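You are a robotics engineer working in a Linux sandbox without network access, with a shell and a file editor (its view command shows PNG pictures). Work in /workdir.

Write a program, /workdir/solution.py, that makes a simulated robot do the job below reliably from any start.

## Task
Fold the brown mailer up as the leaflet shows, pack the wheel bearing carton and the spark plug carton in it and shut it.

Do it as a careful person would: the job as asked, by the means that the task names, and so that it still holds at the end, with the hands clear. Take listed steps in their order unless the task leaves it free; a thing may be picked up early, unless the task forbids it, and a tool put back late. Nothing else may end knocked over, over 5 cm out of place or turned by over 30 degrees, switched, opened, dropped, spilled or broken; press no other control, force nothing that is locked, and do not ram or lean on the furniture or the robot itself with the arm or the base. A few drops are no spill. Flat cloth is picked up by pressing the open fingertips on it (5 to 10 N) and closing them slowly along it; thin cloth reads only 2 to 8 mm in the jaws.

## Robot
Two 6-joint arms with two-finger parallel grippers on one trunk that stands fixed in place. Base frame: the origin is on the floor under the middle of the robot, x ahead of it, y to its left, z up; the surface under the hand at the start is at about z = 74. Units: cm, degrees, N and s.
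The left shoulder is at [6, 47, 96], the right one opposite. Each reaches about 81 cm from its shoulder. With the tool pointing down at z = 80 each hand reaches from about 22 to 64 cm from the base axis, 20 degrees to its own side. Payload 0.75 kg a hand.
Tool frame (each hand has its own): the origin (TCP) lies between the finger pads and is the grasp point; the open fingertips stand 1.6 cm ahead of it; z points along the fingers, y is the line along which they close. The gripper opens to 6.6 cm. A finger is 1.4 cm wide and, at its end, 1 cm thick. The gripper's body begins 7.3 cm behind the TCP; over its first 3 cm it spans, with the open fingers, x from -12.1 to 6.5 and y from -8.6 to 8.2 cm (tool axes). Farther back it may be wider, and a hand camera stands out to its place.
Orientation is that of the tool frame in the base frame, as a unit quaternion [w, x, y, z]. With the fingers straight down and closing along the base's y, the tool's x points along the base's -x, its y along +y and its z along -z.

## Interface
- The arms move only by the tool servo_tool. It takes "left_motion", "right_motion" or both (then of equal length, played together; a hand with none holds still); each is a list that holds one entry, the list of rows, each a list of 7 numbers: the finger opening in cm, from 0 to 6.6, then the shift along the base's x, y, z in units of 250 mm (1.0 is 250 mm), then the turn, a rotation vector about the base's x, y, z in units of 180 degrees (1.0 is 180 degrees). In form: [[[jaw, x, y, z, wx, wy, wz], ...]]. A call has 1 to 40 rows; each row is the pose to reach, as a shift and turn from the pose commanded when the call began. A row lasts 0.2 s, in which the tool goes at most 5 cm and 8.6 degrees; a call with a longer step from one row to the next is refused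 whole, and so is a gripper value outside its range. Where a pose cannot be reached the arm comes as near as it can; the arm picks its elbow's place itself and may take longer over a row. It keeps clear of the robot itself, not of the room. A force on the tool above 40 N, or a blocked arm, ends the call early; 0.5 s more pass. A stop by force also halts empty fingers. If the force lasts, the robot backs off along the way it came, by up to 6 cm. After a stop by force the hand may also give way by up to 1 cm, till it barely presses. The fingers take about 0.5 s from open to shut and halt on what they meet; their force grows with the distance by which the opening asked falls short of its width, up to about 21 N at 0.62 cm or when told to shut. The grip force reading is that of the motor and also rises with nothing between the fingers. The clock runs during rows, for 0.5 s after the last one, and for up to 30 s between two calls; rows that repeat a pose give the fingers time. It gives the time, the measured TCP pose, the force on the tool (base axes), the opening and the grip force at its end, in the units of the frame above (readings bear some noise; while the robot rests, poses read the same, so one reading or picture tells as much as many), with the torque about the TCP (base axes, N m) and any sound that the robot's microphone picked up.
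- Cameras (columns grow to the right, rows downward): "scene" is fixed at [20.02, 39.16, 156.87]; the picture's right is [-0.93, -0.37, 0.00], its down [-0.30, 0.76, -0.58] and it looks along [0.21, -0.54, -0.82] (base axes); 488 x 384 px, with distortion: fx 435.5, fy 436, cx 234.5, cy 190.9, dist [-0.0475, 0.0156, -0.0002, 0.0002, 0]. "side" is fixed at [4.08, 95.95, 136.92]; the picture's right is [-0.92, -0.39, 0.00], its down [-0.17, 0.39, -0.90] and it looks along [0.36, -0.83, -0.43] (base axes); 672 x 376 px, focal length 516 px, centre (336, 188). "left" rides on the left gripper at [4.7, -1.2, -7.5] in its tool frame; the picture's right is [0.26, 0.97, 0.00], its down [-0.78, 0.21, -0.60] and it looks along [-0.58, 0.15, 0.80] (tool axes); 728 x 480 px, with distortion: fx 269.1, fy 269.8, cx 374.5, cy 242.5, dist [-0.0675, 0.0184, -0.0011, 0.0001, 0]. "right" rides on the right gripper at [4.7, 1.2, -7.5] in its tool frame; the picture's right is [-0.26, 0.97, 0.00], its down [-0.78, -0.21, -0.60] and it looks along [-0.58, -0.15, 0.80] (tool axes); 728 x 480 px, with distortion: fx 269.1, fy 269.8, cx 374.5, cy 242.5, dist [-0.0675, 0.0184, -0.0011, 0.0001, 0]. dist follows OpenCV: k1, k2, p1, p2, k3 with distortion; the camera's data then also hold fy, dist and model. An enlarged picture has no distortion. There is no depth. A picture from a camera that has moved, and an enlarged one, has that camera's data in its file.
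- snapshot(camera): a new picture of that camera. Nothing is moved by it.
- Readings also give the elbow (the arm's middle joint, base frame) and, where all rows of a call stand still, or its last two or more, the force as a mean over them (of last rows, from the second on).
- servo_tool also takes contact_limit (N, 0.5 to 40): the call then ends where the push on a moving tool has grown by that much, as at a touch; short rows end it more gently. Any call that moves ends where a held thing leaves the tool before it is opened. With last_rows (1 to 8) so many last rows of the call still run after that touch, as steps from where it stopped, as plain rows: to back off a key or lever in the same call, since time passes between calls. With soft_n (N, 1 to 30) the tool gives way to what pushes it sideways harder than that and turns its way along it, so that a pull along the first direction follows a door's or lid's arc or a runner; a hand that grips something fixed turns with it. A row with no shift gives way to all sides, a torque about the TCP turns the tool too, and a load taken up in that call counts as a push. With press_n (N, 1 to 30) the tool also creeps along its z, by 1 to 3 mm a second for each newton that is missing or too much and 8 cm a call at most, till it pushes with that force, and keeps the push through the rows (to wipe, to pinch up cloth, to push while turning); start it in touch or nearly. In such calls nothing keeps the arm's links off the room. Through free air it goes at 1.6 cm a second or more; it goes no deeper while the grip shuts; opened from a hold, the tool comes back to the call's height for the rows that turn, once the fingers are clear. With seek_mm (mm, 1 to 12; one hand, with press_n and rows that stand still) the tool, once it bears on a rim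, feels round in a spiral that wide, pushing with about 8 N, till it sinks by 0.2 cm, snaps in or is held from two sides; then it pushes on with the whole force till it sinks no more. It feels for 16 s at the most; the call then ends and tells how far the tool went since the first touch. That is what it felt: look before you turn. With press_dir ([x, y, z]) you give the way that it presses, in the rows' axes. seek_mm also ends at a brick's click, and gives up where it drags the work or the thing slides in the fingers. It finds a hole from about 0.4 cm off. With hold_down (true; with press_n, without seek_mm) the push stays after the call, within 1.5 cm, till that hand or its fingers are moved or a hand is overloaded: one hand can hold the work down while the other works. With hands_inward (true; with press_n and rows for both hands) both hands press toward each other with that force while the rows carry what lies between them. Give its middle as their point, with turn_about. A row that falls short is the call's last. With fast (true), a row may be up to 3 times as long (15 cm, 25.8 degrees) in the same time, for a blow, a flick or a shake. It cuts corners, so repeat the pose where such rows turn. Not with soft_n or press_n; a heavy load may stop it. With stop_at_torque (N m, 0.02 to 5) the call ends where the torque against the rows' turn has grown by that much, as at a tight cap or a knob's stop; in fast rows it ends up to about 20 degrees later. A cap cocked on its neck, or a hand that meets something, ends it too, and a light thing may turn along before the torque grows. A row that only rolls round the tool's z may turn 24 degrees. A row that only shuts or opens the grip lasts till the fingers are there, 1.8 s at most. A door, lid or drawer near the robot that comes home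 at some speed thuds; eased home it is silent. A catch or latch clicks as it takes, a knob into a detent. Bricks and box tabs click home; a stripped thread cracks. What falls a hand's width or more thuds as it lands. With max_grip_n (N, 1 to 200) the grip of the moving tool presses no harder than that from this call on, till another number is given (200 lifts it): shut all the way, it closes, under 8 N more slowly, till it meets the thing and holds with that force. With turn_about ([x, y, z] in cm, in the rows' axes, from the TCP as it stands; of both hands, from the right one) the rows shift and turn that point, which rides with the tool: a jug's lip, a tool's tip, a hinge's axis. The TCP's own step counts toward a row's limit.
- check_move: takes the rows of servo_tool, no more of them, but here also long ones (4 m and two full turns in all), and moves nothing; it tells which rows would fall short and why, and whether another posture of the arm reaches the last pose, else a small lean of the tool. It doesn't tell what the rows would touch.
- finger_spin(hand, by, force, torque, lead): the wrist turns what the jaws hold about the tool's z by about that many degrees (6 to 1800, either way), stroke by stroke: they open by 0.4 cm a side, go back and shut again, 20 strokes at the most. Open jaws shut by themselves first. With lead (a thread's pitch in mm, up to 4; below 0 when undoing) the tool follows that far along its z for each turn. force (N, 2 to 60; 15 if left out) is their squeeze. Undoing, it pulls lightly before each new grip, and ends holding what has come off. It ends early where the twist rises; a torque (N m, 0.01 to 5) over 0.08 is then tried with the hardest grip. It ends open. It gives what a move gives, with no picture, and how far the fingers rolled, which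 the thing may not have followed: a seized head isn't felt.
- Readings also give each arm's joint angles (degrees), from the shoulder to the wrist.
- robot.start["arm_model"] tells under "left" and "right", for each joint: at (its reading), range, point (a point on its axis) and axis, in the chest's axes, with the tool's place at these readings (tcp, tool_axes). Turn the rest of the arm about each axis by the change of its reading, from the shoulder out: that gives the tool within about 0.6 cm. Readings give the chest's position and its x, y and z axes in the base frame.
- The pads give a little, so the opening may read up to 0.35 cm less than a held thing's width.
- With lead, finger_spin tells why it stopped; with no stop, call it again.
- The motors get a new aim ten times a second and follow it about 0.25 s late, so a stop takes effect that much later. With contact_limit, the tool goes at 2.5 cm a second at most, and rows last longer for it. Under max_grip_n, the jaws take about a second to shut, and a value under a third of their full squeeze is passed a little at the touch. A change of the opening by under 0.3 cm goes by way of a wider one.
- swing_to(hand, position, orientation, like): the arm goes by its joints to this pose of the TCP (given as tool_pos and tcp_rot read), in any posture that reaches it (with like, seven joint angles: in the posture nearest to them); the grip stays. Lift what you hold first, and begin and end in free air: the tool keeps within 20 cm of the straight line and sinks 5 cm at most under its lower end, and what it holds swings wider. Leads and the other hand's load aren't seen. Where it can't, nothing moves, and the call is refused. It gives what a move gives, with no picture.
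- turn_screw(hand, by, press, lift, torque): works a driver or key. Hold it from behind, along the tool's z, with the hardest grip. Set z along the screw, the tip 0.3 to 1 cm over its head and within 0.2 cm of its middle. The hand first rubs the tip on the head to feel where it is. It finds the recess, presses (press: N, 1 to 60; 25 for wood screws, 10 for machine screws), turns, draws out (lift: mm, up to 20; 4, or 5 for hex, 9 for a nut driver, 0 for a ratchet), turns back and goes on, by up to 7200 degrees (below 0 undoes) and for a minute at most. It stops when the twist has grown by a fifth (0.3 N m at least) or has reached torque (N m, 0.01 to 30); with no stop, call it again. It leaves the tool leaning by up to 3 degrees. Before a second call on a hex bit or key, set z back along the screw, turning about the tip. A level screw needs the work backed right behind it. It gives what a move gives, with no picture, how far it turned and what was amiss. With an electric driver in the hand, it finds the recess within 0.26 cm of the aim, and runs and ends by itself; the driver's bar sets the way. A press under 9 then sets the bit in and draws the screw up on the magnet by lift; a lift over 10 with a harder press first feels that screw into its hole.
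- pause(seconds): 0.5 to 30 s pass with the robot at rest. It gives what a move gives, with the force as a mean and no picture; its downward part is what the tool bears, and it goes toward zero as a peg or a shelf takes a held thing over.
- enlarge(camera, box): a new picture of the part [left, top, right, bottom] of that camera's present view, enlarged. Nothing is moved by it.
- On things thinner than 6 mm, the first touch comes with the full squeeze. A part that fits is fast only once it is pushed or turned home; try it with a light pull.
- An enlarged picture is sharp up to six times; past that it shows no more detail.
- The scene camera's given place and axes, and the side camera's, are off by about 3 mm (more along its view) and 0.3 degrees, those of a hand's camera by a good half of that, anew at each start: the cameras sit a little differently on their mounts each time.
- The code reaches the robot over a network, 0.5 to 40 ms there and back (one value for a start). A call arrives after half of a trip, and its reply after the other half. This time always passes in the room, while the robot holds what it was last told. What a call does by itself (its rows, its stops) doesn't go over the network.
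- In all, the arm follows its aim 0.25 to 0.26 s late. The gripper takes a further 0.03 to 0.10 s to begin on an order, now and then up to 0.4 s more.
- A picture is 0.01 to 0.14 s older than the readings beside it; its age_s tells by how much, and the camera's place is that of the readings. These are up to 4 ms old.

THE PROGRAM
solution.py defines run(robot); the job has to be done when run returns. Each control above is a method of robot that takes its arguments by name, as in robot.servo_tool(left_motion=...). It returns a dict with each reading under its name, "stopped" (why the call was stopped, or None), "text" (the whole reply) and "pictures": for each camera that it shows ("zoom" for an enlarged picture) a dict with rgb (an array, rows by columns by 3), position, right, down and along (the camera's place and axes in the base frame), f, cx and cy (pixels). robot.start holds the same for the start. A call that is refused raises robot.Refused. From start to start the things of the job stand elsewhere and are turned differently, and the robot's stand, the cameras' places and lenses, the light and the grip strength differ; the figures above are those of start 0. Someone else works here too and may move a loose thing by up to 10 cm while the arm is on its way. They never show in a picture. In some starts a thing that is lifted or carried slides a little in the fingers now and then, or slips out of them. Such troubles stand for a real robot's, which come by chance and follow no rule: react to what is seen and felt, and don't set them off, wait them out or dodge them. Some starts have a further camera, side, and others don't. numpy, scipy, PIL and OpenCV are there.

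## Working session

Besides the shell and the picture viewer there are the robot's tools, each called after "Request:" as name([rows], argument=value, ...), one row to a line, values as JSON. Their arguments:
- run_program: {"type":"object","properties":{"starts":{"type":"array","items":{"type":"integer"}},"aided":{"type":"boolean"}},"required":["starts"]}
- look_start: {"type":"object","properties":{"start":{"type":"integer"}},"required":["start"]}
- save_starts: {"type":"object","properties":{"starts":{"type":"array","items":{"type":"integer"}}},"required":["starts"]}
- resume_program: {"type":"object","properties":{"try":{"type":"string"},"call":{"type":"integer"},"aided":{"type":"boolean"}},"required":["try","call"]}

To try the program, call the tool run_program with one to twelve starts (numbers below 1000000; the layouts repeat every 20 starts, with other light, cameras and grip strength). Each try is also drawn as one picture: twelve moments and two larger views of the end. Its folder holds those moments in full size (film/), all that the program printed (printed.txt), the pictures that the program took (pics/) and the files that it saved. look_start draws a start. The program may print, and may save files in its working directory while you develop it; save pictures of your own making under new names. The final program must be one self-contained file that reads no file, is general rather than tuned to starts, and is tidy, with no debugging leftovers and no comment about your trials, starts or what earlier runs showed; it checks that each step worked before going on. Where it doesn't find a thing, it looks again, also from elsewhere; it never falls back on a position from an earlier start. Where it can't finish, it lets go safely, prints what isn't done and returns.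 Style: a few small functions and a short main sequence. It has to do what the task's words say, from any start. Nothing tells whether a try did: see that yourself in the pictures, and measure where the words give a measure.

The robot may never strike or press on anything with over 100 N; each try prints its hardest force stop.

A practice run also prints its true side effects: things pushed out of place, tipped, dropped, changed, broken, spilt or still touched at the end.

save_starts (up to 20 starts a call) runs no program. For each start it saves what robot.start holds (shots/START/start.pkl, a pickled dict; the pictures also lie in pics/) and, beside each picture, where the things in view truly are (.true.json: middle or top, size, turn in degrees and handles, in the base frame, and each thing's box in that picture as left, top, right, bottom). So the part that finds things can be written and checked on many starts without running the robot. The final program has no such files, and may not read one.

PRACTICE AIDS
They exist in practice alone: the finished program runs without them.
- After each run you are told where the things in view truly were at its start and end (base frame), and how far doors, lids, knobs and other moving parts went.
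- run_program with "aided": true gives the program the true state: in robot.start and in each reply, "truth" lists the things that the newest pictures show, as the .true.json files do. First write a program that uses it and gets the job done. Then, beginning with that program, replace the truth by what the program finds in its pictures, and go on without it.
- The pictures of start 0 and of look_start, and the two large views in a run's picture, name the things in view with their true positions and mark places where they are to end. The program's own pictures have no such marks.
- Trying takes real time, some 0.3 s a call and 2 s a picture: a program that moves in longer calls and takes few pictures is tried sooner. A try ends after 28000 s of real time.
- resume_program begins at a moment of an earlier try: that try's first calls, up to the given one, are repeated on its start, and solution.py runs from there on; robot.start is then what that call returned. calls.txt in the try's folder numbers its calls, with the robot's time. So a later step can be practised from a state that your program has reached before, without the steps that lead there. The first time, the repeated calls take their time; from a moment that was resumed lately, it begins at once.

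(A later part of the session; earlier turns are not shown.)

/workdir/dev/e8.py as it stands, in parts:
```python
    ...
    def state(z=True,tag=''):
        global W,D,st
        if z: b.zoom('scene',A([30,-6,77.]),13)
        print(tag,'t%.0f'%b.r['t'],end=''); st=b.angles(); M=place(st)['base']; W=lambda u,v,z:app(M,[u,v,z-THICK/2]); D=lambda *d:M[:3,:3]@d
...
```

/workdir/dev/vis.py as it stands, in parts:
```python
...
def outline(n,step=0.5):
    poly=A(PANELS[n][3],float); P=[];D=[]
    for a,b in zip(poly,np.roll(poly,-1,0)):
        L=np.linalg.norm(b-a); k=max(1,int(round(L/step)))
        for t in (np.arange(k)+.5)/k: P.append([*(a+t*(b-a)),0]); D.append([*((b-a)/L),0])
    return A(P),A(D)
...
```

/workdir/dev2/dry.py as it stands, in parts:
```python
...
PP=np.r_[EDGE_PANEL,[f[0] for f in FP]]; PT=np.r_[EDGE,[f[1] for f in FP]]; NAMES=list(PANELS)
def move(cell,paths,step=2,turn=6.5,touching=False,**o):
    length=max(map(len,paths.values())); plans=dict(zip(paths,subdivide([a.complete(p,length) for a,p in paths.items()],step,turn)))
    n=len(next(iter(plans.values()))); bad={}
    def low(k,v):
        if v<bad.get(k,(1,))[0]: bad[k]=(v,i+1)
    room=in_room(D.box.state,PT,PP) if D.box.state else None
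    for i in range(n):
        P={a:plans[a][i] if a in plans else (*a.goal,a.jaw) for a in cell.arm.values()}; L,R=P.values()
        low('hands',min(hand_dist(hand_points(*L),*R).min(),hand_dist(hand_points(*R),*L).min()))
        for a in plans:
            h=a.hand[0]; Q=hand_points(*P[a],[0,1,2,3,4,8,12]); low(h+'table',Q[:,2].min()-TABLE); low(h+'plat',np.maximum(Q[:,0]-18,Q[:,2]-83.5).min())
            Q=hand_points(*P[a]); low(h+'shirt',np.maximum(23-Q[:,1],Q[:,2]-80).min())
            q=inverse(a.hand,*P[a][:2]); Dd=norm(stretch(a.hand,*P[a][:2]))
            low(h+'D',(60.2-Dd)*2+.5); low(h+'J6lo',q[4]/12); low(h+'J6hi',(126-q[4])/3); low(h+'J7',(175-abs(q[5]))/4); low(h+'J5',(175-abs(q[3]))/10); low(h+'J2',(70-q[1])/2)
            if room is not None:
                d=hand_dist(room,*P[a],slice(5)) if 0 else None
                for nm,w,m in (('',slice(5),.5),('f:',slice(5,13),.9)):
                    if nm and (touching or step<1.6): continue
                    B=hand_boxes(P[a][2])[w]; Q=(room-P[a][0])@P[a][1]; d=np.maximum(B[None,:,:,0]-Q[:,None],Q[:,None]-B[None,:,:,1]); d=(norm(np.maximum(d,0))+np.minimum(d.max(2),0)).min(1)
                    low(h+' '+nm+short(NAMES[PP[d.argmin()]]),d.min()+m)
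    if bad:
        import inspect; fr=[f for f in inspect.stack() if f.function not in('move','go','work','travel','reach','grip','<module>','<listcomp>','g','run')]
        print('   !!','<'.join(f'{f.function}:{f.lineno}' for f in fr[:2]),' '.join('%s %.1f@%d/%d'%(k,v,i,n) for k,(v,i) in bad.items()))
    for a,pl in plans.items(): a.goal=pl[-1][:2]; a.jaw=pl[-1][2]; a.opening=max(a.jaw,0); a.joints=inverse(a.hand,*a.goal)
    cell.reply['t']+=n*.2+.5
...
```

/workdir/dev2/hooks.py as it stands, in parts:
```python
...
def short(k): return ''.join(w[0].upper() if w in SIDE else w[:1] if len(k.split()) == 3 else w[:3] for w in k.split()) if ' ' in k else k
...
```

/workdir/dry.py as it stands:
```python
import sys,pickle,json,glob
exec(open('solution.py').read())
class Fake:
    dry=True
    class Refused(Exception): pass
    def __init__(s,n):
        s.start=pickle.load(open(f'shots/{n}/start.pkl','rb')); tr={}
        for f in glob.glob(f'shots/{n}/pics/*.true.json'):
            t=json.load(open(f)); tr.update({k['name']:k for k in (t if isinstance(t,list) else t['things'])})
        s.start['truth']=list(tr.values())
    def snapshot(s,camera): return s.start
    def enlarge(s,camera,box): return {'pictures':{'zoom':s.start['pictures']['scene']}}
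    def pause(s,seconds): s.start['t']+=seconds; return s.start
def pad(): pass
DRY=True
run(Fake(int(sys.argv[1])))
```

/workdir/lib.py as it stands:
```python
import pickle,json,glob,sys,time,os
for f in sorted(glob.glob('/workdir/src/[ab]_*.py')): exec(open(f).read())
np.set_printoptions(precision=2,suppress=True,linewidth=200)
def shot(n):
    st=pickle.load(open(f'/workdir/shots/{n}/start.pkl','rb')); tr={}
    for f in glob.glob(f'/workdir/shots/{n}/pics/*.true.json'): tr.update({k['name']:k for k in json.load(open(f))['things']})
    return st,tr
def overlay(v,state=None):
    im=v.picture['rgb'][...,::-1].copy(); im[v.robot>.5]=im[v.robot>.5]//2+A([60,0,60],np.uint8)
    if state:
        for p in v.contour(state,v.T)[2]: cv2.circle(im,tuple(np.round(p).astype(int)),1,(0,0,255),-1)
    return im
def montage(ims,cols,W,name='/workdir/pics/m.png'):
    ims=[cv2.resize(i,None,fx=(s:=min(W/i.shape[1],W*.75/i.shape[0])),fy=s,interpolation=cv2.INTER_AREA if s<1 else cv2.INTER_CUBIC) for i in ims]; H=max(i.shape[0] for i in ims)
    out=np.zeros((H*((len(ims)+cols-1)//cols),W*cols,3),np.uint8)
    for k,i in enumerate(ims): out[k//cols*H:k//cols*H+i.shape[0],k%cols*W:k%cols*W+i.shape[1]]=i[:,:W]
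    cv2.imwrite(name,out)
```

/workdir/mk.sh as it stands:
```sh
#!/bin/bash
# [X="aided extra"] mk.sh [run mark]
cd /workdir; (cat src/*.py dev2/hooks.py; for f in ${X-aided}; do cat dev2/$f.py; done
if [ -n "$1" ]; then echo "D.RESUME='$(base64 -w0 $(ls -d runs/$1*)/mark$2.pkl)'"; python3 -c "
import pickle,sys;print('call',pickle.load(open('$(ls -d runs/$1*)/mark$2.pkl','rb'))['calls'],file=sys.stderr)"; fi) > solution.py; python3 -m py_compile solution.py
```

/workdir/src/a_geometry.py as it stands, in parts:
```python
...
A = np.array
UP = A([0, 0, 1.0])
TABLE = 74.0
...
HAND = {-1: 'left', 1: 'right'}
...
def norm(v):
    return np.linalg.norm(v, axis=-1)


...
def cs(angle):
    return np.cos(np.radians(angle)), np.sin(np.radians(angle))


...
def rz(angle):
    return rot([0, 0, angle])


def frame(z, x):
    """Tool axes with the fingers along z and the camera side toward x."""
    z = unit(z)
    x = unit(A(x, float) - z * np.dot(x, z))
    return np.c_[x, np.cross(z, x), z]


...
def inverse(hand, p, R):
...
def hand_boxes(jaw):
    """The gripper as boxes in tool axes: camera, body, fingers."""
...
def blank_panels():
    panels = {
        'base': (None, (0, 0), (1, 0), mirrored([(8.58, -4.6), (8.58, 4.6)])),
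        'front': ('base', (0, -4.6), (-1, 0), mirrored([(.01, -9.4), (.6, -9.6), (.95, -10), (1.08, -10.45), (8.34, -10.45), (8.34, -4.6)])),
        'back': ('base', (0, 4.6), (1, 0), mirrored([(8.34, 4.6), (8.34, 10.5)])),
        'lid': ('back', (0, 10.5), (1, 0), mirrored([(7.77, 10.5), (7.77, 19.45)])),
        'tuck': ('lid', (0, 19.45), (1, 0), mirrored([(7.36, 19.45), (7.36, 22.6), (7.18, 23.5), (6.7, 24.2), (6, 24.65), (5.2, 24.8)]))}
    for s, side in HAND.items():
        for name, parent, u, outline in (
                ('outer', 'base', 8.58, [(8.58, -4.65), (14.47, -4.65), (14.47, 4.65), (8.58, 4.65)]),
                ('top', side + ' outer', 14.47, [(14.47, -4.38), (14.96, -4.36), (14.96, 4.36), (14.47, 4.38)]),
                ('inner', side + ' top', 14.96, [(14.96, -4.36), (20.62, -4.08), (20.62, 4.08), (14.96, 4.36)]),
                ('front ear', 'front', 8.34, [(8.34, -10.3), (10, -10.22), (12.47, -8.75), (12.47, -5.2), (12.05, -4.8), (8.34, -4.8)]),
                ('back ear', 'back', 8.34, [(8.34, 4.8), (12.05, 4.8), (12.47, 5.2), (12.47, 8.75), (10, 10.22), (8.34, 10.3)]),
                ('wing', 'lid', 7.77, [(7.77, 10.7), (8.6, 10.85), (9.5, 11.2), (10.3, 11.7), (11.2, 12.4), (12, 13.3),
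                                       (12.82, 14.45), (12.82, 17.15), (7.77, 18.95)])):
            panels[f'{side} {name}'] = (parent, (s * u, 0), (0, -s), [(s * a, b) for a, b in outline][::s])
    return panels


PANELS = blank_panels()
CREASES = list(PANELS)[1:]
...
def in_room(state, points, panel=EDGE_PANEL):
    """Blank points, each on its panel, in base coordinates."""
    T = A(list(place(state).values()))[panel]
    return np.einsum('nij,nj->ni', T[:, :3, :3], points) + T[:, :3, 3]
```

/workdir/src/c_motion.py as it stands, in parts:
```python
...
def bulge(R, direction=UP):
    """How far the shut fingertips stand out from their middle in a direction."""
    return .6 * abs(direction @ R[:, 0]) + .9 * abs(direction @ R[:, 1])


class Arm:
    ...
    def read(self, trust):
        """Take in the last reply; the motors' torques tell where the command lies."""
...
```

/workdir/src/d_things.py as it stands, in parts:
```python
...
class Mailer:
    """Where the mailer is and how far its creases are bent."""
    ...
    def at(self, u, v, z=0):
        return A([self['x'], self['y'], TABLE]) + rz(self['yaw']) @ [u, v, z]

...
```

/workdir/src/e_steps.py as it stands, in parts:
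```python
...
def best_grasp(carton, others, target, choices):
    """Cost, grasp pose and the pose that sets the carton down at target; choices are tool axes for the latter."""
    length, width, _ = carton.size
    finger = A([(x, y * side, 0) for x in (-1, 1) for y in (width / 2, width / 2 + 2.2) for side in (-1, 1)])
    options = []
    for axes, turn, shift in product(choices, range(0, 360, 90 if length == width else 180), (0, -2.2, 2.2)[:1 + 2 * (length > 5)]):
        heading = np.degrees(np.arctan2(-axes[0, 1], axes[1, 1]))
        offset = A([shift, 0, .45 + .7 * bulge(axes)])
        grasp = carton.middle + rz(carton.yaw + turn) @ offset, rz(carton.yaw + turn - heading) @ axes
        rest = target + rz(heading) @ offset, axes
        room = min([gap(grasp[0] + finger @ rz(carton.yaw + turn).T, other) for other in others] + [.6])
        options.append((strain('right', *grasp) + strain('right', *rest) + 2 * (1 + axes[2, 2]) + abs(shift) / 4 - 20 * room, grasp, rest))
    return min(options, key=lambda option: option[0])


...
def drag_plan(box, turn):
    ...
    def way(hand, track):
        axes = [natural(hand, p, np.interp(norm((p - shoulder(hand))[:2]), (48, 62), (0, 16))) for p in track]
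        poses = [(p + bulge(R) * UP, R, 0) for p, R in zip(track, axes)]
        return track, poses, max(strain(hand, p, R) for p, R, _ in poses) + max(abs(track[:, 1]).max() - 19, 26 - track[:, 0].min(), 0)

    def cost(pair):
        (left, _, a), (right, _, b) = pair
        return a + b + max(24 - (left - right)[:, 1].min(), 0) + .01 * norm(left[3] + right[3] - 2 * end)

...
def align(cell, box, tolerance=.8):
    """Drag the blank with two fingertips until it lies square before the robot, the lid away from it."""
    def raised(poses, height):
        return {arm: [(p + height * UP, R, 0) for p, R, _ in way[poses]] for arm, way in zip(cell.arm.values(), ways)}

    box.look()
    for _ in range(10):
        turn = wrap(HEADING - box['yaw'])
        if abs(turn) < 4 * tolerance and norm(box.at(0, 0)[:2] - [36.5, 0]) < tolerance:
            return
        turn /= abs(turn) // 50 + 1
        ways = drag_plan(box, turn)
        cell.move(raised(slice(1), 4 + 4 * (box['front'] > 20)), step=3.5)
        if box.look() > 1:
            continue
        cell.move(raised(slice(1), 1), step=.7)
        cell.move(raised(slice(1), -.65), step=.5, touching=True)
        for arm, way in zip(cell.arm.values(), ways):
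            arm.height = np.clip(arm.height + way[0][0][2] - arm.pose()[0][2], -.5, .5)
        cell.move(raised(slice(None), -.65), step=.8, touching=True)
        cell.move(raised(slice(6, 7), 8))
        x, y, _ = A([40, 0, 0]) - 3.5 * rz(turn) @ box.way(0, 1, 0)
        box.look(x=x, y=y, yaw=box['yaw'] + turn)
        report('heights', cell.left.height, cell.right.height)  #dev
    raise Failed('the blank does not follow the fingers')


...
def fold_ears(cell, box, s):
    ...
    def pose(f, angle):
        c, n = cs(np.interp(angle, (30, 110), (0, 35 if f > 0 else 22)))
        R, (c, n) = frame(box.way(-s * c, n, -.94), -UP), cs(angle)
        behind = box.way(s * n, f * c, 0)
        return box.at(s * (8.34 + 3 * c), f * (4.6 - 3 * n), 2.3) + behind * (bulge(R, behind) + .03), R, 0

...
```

View /workdir/pics/m.png

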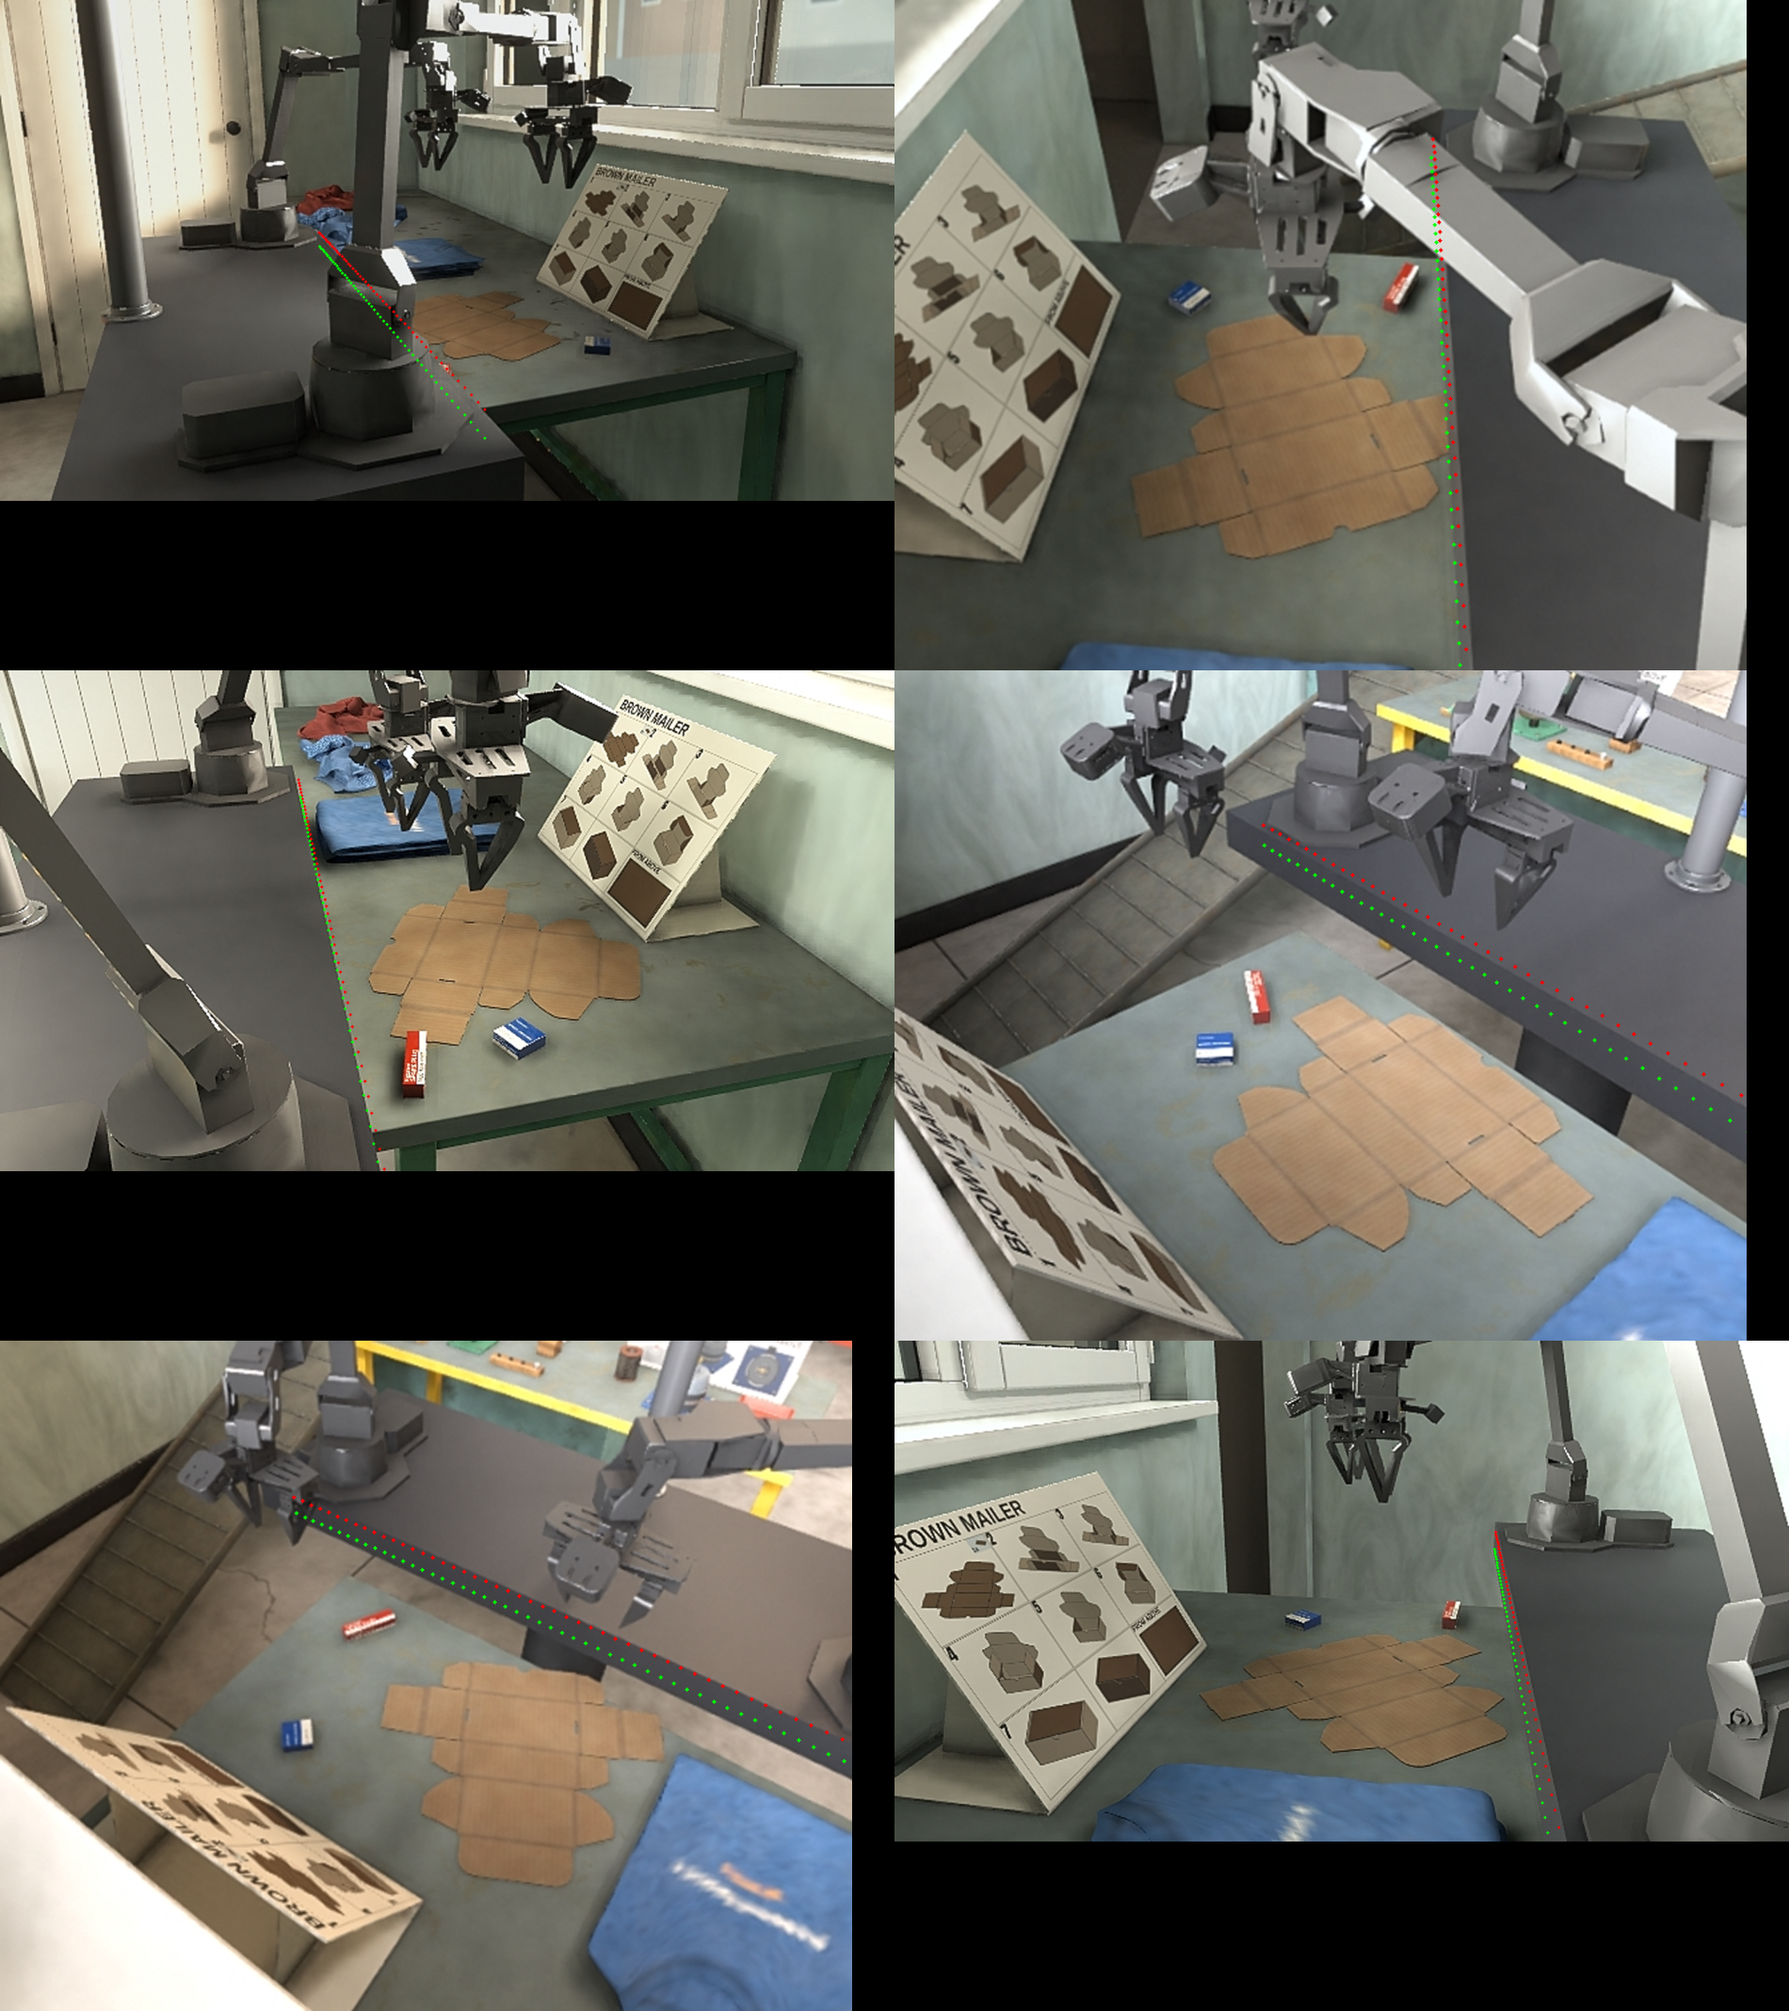

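```bash
cd /workdir; cat > t.py <<'E'
src=open('dev2/dry.py').read(); exec(src[:src.index('def move(cell')])
def dist(P,p,R,w):
    B=hand_boxes(0)[w]; Q=(P-p)@R; d=np.maximum(B[None,:,:,0]-Q[:,None],Q[:,None]-B[None,:,:,1]); return (norm(np.maximum(d,0))+np.minimum(d.max(2),0)).min(1)
for az,lean in product((12,18,24,30),(45,50,54,58)):
  o=f'{az} {lean}'
  for s in(-1,1):
    box=Mailer(None); box.state=dict(dict.fromkeys(CREASES,0.),x=37.5,y=-1.5+2.5*s,yaw=-90,front=87,back=86); h=HAND[s]; box.state[h+' front ear']=92
    j6=[];j5=[];cl={}
    for t in range(-25,154,8):
        c,n=cs(np.interp(t,(30,110),(0,az))); L=np.interp(t,(0,70),(45,lean)); R=frame(box.way(-s*c,n,-1/np.tan(np.radians(L))),-UP); c,n=cs(t); be=box.way(s*n,c,0)
        p=box.at(s*(8.34+3*c),4.6-3*n,2.3)+be*(bulge(R,be)+.03); q=inverse(h,p,R); j6.append(q[4]); j5.append(abs(q[3]))
        room=in_room({**box.state,h+' back ear':t},PT,PP); d=dist(room,p,R,slice(None))
        for k in (h+' wing',h+' front ear',h+' outer',h+' inner','back','lid'): cl[k]=min(cl.get(k,9),d[PP==NAMES.index(k)].min())
    o+=' | %s J6 %.0f J5 %.0f '%(h[0],min(j6),max(j5))+' '.join('%s %.1f'%(short(k),v) for k,v in cl.items())
  print(o)
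E
python3 t.py
```

```text
12 45 | l J6 23 J5 97 Lwin -0.7 Lfe 0.1 Lout 1.7 Linn 2.8 back 0.6 lid 0.6 | r J6 25 J5 100 Rwin -0.7 Rfe 0.1 Rout 1.7 Rinn 2.8 back 0.6 lid 0.6
12 50 | l J6 27 J5 111 Lwin -0.2 Lfe 0.1 Lout 1.7 Linn 2.7 back 0.6 lid 0.6 | r J6 30 J5 112 Rwin -0.2 Rfe 0.1 Rout 1.7 Rinn 2.7 back 0.6 lid 0.6
12 54 | l J6 32 J5 118 Lwin 0.2 Lfe 0.1 Lout 1.7 Linn 2.1 back 0.7 lid 0.7 | r J6 34 J5 118 Rwin 0.2 Rfe 0.1 Rout 1.7 Rinn 2.1 back 0.7 lid 0.7
12 58 | l J6 36 J5 124 Lwin 0.7 Lfe 0.1 Lout 1.6 Linn 1.3 back 0.7 lid 0.9 | r J6 39 J5 123 Rwin 0.7 Rfe 0.1 Rout 1.6 Rinn 1.3 back 0.7 lid 0.9
18 45 | l J6 18 J5 109 Lwin -0.4 Lfe -0.2 Lout 1.7 Linn 2.8 back 0.7 lid 0.7 | r J6 21 J5 112 Rwin -0.4 Rfe -0.2 Rout 1.7 Rinn 2.8 back 0.7 lid 0.7
18 50 | l J6 24 J5 124 Lwin 0.0 Lfe -0.1 Lout 1.7 Linn 2.7 back 0.8 lid 0.8 | r J6 27 J5 124 Rwin 0.0 Rfe -0.1 Rout 1.7 Rinn 2.7 back 0.8 lid 0.8
18 54 | l J6 29 J5 131 Lwin 0.6 Lfe -0.1 Lout 1.7 Linn 2.1 back 0.8 lid 0.9 | r J6 32 J5 130 Rwin 0.6 Rfe -0.1 Rout 1.7 Rinn 2.1 back 0.8 lid 0.9
18 58 | l J6 34 J5 136 Lwin 0.8 Lfe -0.1 Lout 1.6 Linn 1.3 back 0.9 lid 1.1 | r J6 37 J5 135 Rwin 0.8 Rfe -0.1 Rout 1.6 Rinn 1.3 back 0.9 lid 1.1
24 45 | l J6 14 J5 124 Lwin -0.1 Lfe -0.4 Lout 1.7 Linn 2.8 back 0.8 lid 0.8 | r J6 17 J5 127 Rwin -0.1 Rfe -0.4 Rout 1.7 Rinn 2.8 back 0.8 lid 0.8
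24 50 | l J6 21 J5 139 Lwin 0.4 Lfe -0.4 Lout 1.7 Linn 2.7 back 0.9 lid 1.0 | r J6 24 J5 138 Rwin 0.4 Rfe -0.4 Rout 1.7 Rinn 2.7 back 0.9 lid 1.0
24 54 | l J6 26 J5 146 Lwin 0.8 Lfe -0.4 Lout 1.7 Linn 2.1 back 1.0 lid 1.2 | r J6 30 J5 144 Rwin 0.8 Rfe -0.4 Rout 1.7 Rinn 2.1 back 1.0 lid 1.2
24 58 | l J6 32 J5 149 Lwin 0.8 Lfe -0.4 Lout 1.4 Linn 1.3 back 1.1 lid 1.4 | r J6 36 J5 147 Rwin 0.8 Rfe -0.4 Rout 1.4 Rinn 1.3 back 1.1 lid 1.4
30 45 | l J6 11 J5 146 Lwin 0.3 Lfe -0.7 Lout 1.7 Linn 2.8 back 1.0 lid 1.0 | r J6 14 J5 145 Rwin 0.3 Rfe -0.7 Rout 1.7 Rinn 2.8 back 1.0 lid 1.0
30 50 | l J6 18 J5 157 Lwin 0.8 Lfe -0.7 Lout 1.7 Linn 2.7 back 1.1 lid 1.2 | r J6 22 J5 154 Rwin 0.8 Rfe -0.7 Rout 1.7 Rinn 2.7 back 1.1 lid 1.2
30 54 | l J6 25 J5 161 Lwin 0.8 Lfe -0.7 Lout 1.7 Linn 2.1 back 1.2 lid 1.4 | r J6 29 J5 158 Rwin 0.8 Rfe -0.7 Rout 1.7 Rinn 2.1 back 1.2 lid 1.4
30 58 | l J6 31 J5 163 Lwin 0.8 Lfe -0.7 Lout 1.3 Linn 1.3 back 1.3 lid 1.6 | r J6 35 J5 160 Rwin 0.8 Rfe -0.7 Rout 1.3 Rinn 1.3 back 1.3 lid 1.6
```

```bash
cd /workdir; cat > ed.py <<'E'
import sys
class F:
    def __init__(s,n): s.n='/workdir/src/'+n if '/' not in n else n; s.s=open(s.n).read()
    def rep(s,a,b):
        assert s.s.count(a)==1,(a,s.s.count(a)); s.s=s.s.replace(a,b); open(s.n,'w').write(s.s)
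    def between(s,a,b,new):
        i=s.s.index(a); j=s.s.index(b,i) if b else len(s.s); s.s=s.s[:i]+new+s.s[j:]; open(s.n,'w').write(s.s)
E
python3 - <<'E'
from ed import F
f=F('e_steps.py')
f.rep("""        c, n = cs(np.interp(angle, (30, 110), (0, 35 if f > 0 else 22)))
        R, (c, n) = frame(box.way(-s * c, n, -.94), -UP), cs(angle)
""","""        c, n = cs(np.interp(angle, (30, 110), (0, 22)))
        R, (c, n) = frame(box.way(-s * c, n, -np.interp(angle, (0, 70), (1, .76))), -UP), cs(angle)
""")
f.rep("""    for axes, turn, shift in product(choices, range(0, 360, 90 if length == width else 180), (0, -2.2, 2.2)[:1 + 2 * (length > 5)]):
""","""    turns, shifts = (range(0, 360, 90), [0]) if length == width else ((0, 180), (0, -length / 4, length / 4))
    for axes, turn, shift, height in product(choices, turns, shifts, (.45, .9)):
""")
f.rep("offset = A([shift, 0, .45 + .7 * bulge(axes)])","offset = A([shift, 0, height + .7 * bulge(axes)])")
f.rep("+ abs(shift) / 4 - 20 * room","+ abs(shift) / 4 + height - 20 * room")
f.rep("max(24 - (left - right)[:, 1].min(), 0) +","3 * max(24 - (left - right)[:, 1].min(), 0) +")
f.rep("turn /= abs(turn) // 50 + 1","turn /= abs(turn) // 45 + 1")
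E
./mk.sh; python3 dev2/dry.py 18 8 2>&1 | grep  "fold_ears" | cut -c1-200; for n in 4 10 11 12 16 ; do echo "--- $n"; python3 dev2/dry.py $n 4 2>&1 | grep -v "=====\|packed\|   to" | cut -c1-200; done
```

```text
===== 6 fold_ears[1] call 0 t262
   !! fold_ears:1023 r f:Rfe 0.2@1/8
===== 7 fold_ears[-1] call 0 t333
   !! fold_ears:1023 l f:Lfe 0.2@1/8 lshirt 0.7@7/8
   !! fold_ears:1023 lshirt 0.7@7/8
--- 4
looks 7 t 99.69999999999997
--- 10
   !! align:817 lshirt 0.3@5/5 rplat 0.5@5/5
   !! align:818 lshirt 0.3@1/4 rplat -1.2@4/4
   !! align:821 lshirt 0.3@1/25 rplat -1.2@1/25 lplat 0.2@25/25
   !! align:822 lplat 0.5@1/5
looks 9 t 112.19999999999997
--- 11
   !! pick:715<pick:52 rplat 0.9@2/3
   !! pick:716<pick:52 rplat -0.4@4/4
   !! pick:717<pick:52 rplat -0.4@1/2
   !! pick:718<pick:52 rplat -0.1@1/5
looks 5 t 91.59999999999998
--- 12
   !! align:817 lshirt 0.1@5/5
   !! align:818 lshirt 0.1@4/4
   !! align:821 lshirt -0.5@7/19
looks 3 t 78.29999999999998
--- 16
   !! pick:716<pick:52 rplat 0.3@4/4
   !! pick:717<pick:52 rplat 0.3@1/2
   !! pick:718<pick:52 rplat 0.5@1/5
   !! align:817 lshirt 0.2@5/5
   !! align:818 lshirt -0.3@2/4
   !! align:821 lshirt -1.2@9/25
   !! align:822 lshirt 0.8@1/5
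looks 7 t 101.69999999999997
```

```bash
cd /workdir; python3 - <<'E'
from ed import F
f=F('e_steps.py')
f.between("    spots = [(12.5, 0)","    def way(hand, track)","""    panel, spots = map(A, zip(*[(i, [*(.55 * A(corner) + .45 * np.mean(outline, 0)), 0])
                                for i, (*_, outline) in enumerate(PANELS.values()) for corner in outline[::2] if ' top' not in [*PANELS][i]]))
    spots = [spot * [1, 1, 0] + start[2] * UP for spot in in_room(box.state, spots, panel) if spot[2] < TABLE + .3]
    tracks = [A([start + t * (end - start) + rz(turn * t) @ (spot - start) for t in np.linspace(0, 1, 7)]) for spot in spots]

""")
E
./mk.sh; for n in 4 10 11 12 16 17 7 1; do echo "--- $n"; python3 dev2/dry.py $n 4 2>&1 | grep -v "=====\|packed\|   to\|pick" | cut -c1-200; done; python3 - <<'E'
exec(open('/workdir/lib.py').read())
print([(k,[tuple((.55*A(c)+.45*np.mean(o,0)).round(1).tolist()) for c in o[::2]]) for k,(*_,o) in PANELS.items() if 'left' not in k])
E
```

```text
--- 4
looks 7 t 97.09999999999998
--- 10
looks 9 t 111.39999999999996
--- 11
looks 5 t 90.19999999999997
--- 12
looks 3 t 79.09999999999998
--- 16
   !! align:818 lshirt 0.7@5/5
   !! align:819 lshirt 0.7@1/4
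   !! align:822 lshirt 0.7@1/25
looks 7 t 101.49999999999997
--- 17
   !! align:818 lshirt 0.3@5/5
   !! align:819 lshirt 0.2@2/4
   !! align:822 lshirt 0.2@1/19
looks 5 t 86.79999999999997
--- 7
looks 3 t 79.29999999999998
--- 1
looks 5 t 89.39999999999996
[('base', [(4.7, -2.5), (-4.7, 2.5)]), ('front', [(0.0, -9.3), (0.5, -9.6), (4.6, -9.8), (-4.6, -6.6), (-0.6, -9.8), (-0.3, -9.4)]), ('back', [(4.6, 5.9), (-4.6, 9.2)]), ('lid', [(4.3, 12.5), (-4.3, 17.4)]), ('tuck', [(4.0, 21.1), (3.9, 23.4), (3.3, 24.0), (-2.9, 24.1), (-3.7, 23.8), (-4.0, 22.9)]), ('right outer', [(9.9, -2.6), (13.1, 2.6)]), ('right top', [(14.6, -2.4), (14.8, 2.4)]), ('right inner', [(16.2, -2.4), (19.3, 2.2)]), ('right front ear', [(9.4, -9.0), (11.6, -8.1), (11.4, -5.9)]), ('right back ear', [(9.4, 5.9), (11.6, 6.2), (10.3, 8.9)]), ('right wing', [(8.9, 11.9), (9.9, 12.2), (10.8, 12.9), (11.7, 14.0), (8.9, 16.5)])]
```

```bash
cd /workdir && ls && wc -l src/*.py dev2/*.py && cat mk.sh && cat src/a_geometry.py
```

```text
__pycache__
calfit.pkl
d.sh
dev
dev2
dry.py
ed.py
geo.py
lib.py
mk.sh
mont.py
p.sh
pics
plot.py
q.sh
r.sh
rect.py
runs
shots
solution.py
src
start0
t.py
top.py
top2.py
  197 src/a_geometry.py
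  222 src/b_vision.py
  186 src/c_motion.py
   44 src/d_things.py
  558 src/e_steps.py
   39 src/f_main.py
    1 dev2/aided.py
   58 dev2/dry.py
  104 dev2/hooks.py
 1409 total
#!/bin/bash
# [X="aided extra"] mk.sh [run mark]
cd /workdir; (cat src/*.py dev2/hooks.py; for f in ${X-aided}; do cat dev2/$f.py; done
if [ -n "$1" ]; then echo "D.RESUME='$(base64 -w0 $(ls -d runs/$1*)/mark$2.pkl)'"; python3 -c "
import pickle,sys;print('call',pickle.load(open('$(ls -d runs/$1*)/mark$2.pkl','rb'))['calls'],file=sys.stderr)"; fi) > solution.py; python3 -m py_compile solution.py
"""Fold the brown mailer, pack the two cartons in it and shut it.

Lengths are in cm and angles in degrees. A pose is (point, rotation matrix) of the middle between
the fingertips. Mailer coordinates: u to its right, v toward the lid, z up, from the middle of its base.
"""
from collections import namedtuple
from contextlib import suppress
from functools import partial
from itertools import product

import cv2
import numpy as np
from scipy.spatial.transform import Rotation

A = np.array
UP = A([0, 0, 1.0])
TABLE = 74.0
TIP = 1.6
SIDE = {'left': 1, 'right': -1}
HAND = {-1: 'left', 1: 'right'}
FLANGE = A([[0, 0, 1.0], [0, 1, 0], [-1, 0, 0]])


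class Failed(Exception):
    """A step that could not be done."""


def norm(v):
    return np.linalg.norm(v, axis=-1)


def unit(v):
    return A(v, float) / norm(v)


def cs(angle):
    return np.cos(np.radians(angle)), np.sin(np.radians(angle))


def wrap(angle, period=360):
    return (angle + period / 2) % period - period / 2


def rot(vector):
    """Rotation matrix of a rotation vector."""
    return cv2.Rodrigues(np.radians(A(vector, float)))[0]


def rotvec(R):
    return Rotation.from_matrix(R).as_rotvec(degrees=True)


def rx(angle):
    return rot([angle, 0, 0])


def ry(angle):
    return rot([0, angle, 0])


def rz(angle):
    return rot([0, 0, angle])


def frame(z, x):
    """Tool axes with the fingers along z and the camera side toward x."""
    z = unit(z)
    x = unit(A(x, float) - z * np.dot(x, z))
    return np.c_[x, np.cross(z, x), z]


def hom(p, R):
    T = np.eye(4)
    T[:3, :3], T[:3, 3] = R, p
    return T


def apply(T, points):
    return A(points, float) @ T[:3, :3].T + T[:3, 3]


def shoulder(hand):
    return A([6, 47.0 * SIDE[hand], 96])


def chain(hand, q):
    """Shoulder, elbow, wrist, joint axes and tool axes at joint angles q."""
    s = SIDE[hand]
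    R1 = rz(-s * q[0])
    R3 = R1 @ ry(q[1] + q[2] - 90)
    R4 = R3 @ rx(-s * q[3])
    R = R4 @ ry(q[4]) @ rx(-s * q[5]) @ FLANGE
    elbow = shoulder(hand) + R1 @ ry(q[1]) @ [6, 0, 30]
    axes = A([-s * UP, R1[:, 1], R1[:, 1], -s * R3[:, 0], R4[:, 1], -s * R[:, 2]])
    return shoulder(hand), elbow, elbow + 30 * R3[:, 0], axes, R


def forward(hand, q):
    _, _, wrist, _, R = chain(hand, q)
    return wrist + (20 + TIP) * R[:, 2], R


def stretch(hand, p, R):
    """Vector from the shoulder to the wrist."""
    return p - (20 + TIP) * R[:, 2] - shoulder(hand)


def inverse(hand, p, R):
    s, d, upper = SIDE[hand], stretch(hand, p, R), np.hypot(6, 30)
    span, heading = norm(d), np.degrees(np.arctan2(d[1], d[0]))
    cosines = [(span ** 2 + 36) / (2 * upper * span), (span ** 2 - upper ** 2 - 900) / (60 * upper)]
    lift, bend = np.degrees(np.arccos(np.clip(cosines, -1, 1)))
    q1, q2 = 78.69 - np.degrees(np.arcsin(d[2] / span)) - lift, bend + 11.31
    M = (rz(heading) @ ry(q1 + q2 - 90)).T @ R @ FLANGE.T
    wrist = [-s * np.arctan2(M[1, 0], -M[2, 0]), np.arccos(np.clip(M[0, 0], -1, 1)), -s * np.arctan2(M[0, 1], M[0, 2])]
    return np.r_[-s * heading, q1, q2, np.degrees(wrist)]


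def strain(hand, p, R):
    """Near zero for a pose that the arm reaches with ease, and with the gripper clear of the robot's stand."""
    q, corners = inverse(hand, p, R), A([corner for box in hand_boxes(0)[:3] for corner in product(*box)]) @ R.T + p
    excess = [norm(stretch(hand, p, R)) - 57.5, (abs(q[5]) - 140) / 10, (abs(q[3]) - 100) / 10, (q[4] - 115) / 3,
              (25 - q[4]) / 5, 3 * np.minimum(19.5 - corners[:, 0], 85 - corners[:, 2]).max()]
    return np.maximum(excess, 0).sum() + abs(q[5]) / 500


def natural(hand, p, lean=0):
    """Tool axes with an unrolled wrist and the fingers leaning away from the shoulder."""
    out = unit((p - shoulder(hand)) * [1, 1, 0])
    return rot(np.cross(out, UP) * lean) @ frame(-UP, -out)


def hand_boxes(jaw):
    """The gripper as boxes in tool axes: camera, body, fingers."""
    boxes = [((2.3, 6.5), (-2.6, 2.6), (-11.5, -8.7)), ((-2.3, 2.3), (-8, 8), (-11.3, -8.8)),
             ((-12.1, -7), (-2.3, 2.3), (-15, -10.8)), ((-7, 2.3), (-3, 3), (-15, -12)), ((-4, 4), (-4, 4), (-25, -12))]
    for s, (z0, z1, x, y) in product((-1, 1), ((-1.5, 0, .7, 1), (-3.2, -1.5, 1.3, 1.6), (-5, -3.2, 2, 2.4), (-8.8, -5, 2.8, 2.8))):
        boxes.append(((-x, x), sorted((s * jaw / 2, s * (jaw / 2 + y))), (z0, z1)))
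    return A(boxes)


# The mailer's panels: parent, a point of the crease, the crease's axis and the outline in the flat blank.
THICK = 0.16


def mirrored(half):
    return half + [(-u, v) for u, v in half[::-1]]


def blank_panels():
    panels = {
        'base': (None, (0, 0), (1, 0), mirrored([(8.58, -4.6), (8.58, 4.6)])),
        'front': ('base', (0, -4.6), (-1, 0), mirrored([(.01, -9.4), (.6, -9.6), (.95, -10), (1.08, -10.45), (8.34, -10.45), (8.34, -4.6)])),
        'back': ('base', (0, 4.6), (1, 0), mirrored([(8.34, 4.6), (8.34, 10.5)])),
        'lid': ('back', (0, 10.5), (1, 0), mirrored([(7.77, 10.5), (7.77, 19.45)])),
        'tuck': ('lid', (0, 19.45), (1, 0), mirrored([(7.36, 19.45), (7.36, 22.6), (7.18, 23.5), (6.7, 24.2), (6, 24.65), (5.2, 24.8)]))}
    for s, side in HAND.items():
        for name, parent, u, outline in (
                ('outer', 'base', 8.58, [(8.58, -4.65), (14.47, -4.65), (14.47, 4.65), (8.58, 4.65)]),
                ('top', side + ' outer', 14.47, [(14.47, -4.38), (14.96, -4.36), (14.96, 4.36), (14.47, 4.38)]),
                ('inner', side + ' top', 14.96, [(14.96, -4.36), (20.62, -4.08), (20.62, 4.08), (14.96, 4.36)]),
                ('front ear', 'front', 8.34, [(8.34, -10.3), (10, -10.22), (12.47, -8.75), (12.47, -5.2), (12.05, -4.8), (8.34, -4.8)]),
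                ('back ear', 'back', 8.34, [(8.34, 4.8), (12.05, 4.8), (12.47, 5.2), (12.47, 8.75), (10, 10.22), (8.34, 10.3)]),
                ('wing', 'lid', 7.77, [(7.77, 10.7), (8.6, 10.85), (9.5, 11.2), (10.3, 11.7), (11.2, 12.4), (12, 13.3),
                                       (12.82, 14.45), (12.82, 17.15), (7.77, 18.95)])):
            panels[f'{side} {name}'] = (parent, (s * u, 0), (0, -s), [(s * a, b) for a, b in outline][::s])
    return panels


PANELS = blank_panels()
CREASES = list(PANELS)[1:]


def place(state):
    """Each panel's transform from blank to base coordinates; state holds x, y, yaw and the creases' angles."""
    T = {'base': hom([state['x'], state['y'], TABLE + THICK / 2], rz(state['yaw']))}
    for name in CREASES:
        parent, at, axis, _ = PANELS[name]
        R, at = rot(A([*axis, 0]) * state.get(name, 0)), A([*at, 0])
        T[name] = T[parent] @ hom(at - R @ at, R)
    return T


def edge_points(name, spacing):
    """Points along a panel's outline, each with the outline's direction."""
    corners = A([(u, v, 0) for u, v in PANELS[name][3]])
    return [(a + (b - a) * t, unit(b - a)) for a, b in zip(corners, np.roll(corners, -1, 0))
            for t in np.linspace(0, 1, int(norm(b - a) / spacing) + 1, endpoint=False)]


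EDGE_PANEL, EDGE, ALONG = map(A, zip(*[(i, *e) for i, name in enumerate(PANELS) for e in edge_points(name, .5)]))


def in_room(state, points, panel=EDGE_PANEL):
    """Blank points, each on its panel, in base coordinates."""
    T = A(list(place(state).values()))[panel]
    return np.einsum('nij,nj->ni', T[:, :3, :3], points) + T[:, :3, 3]
```

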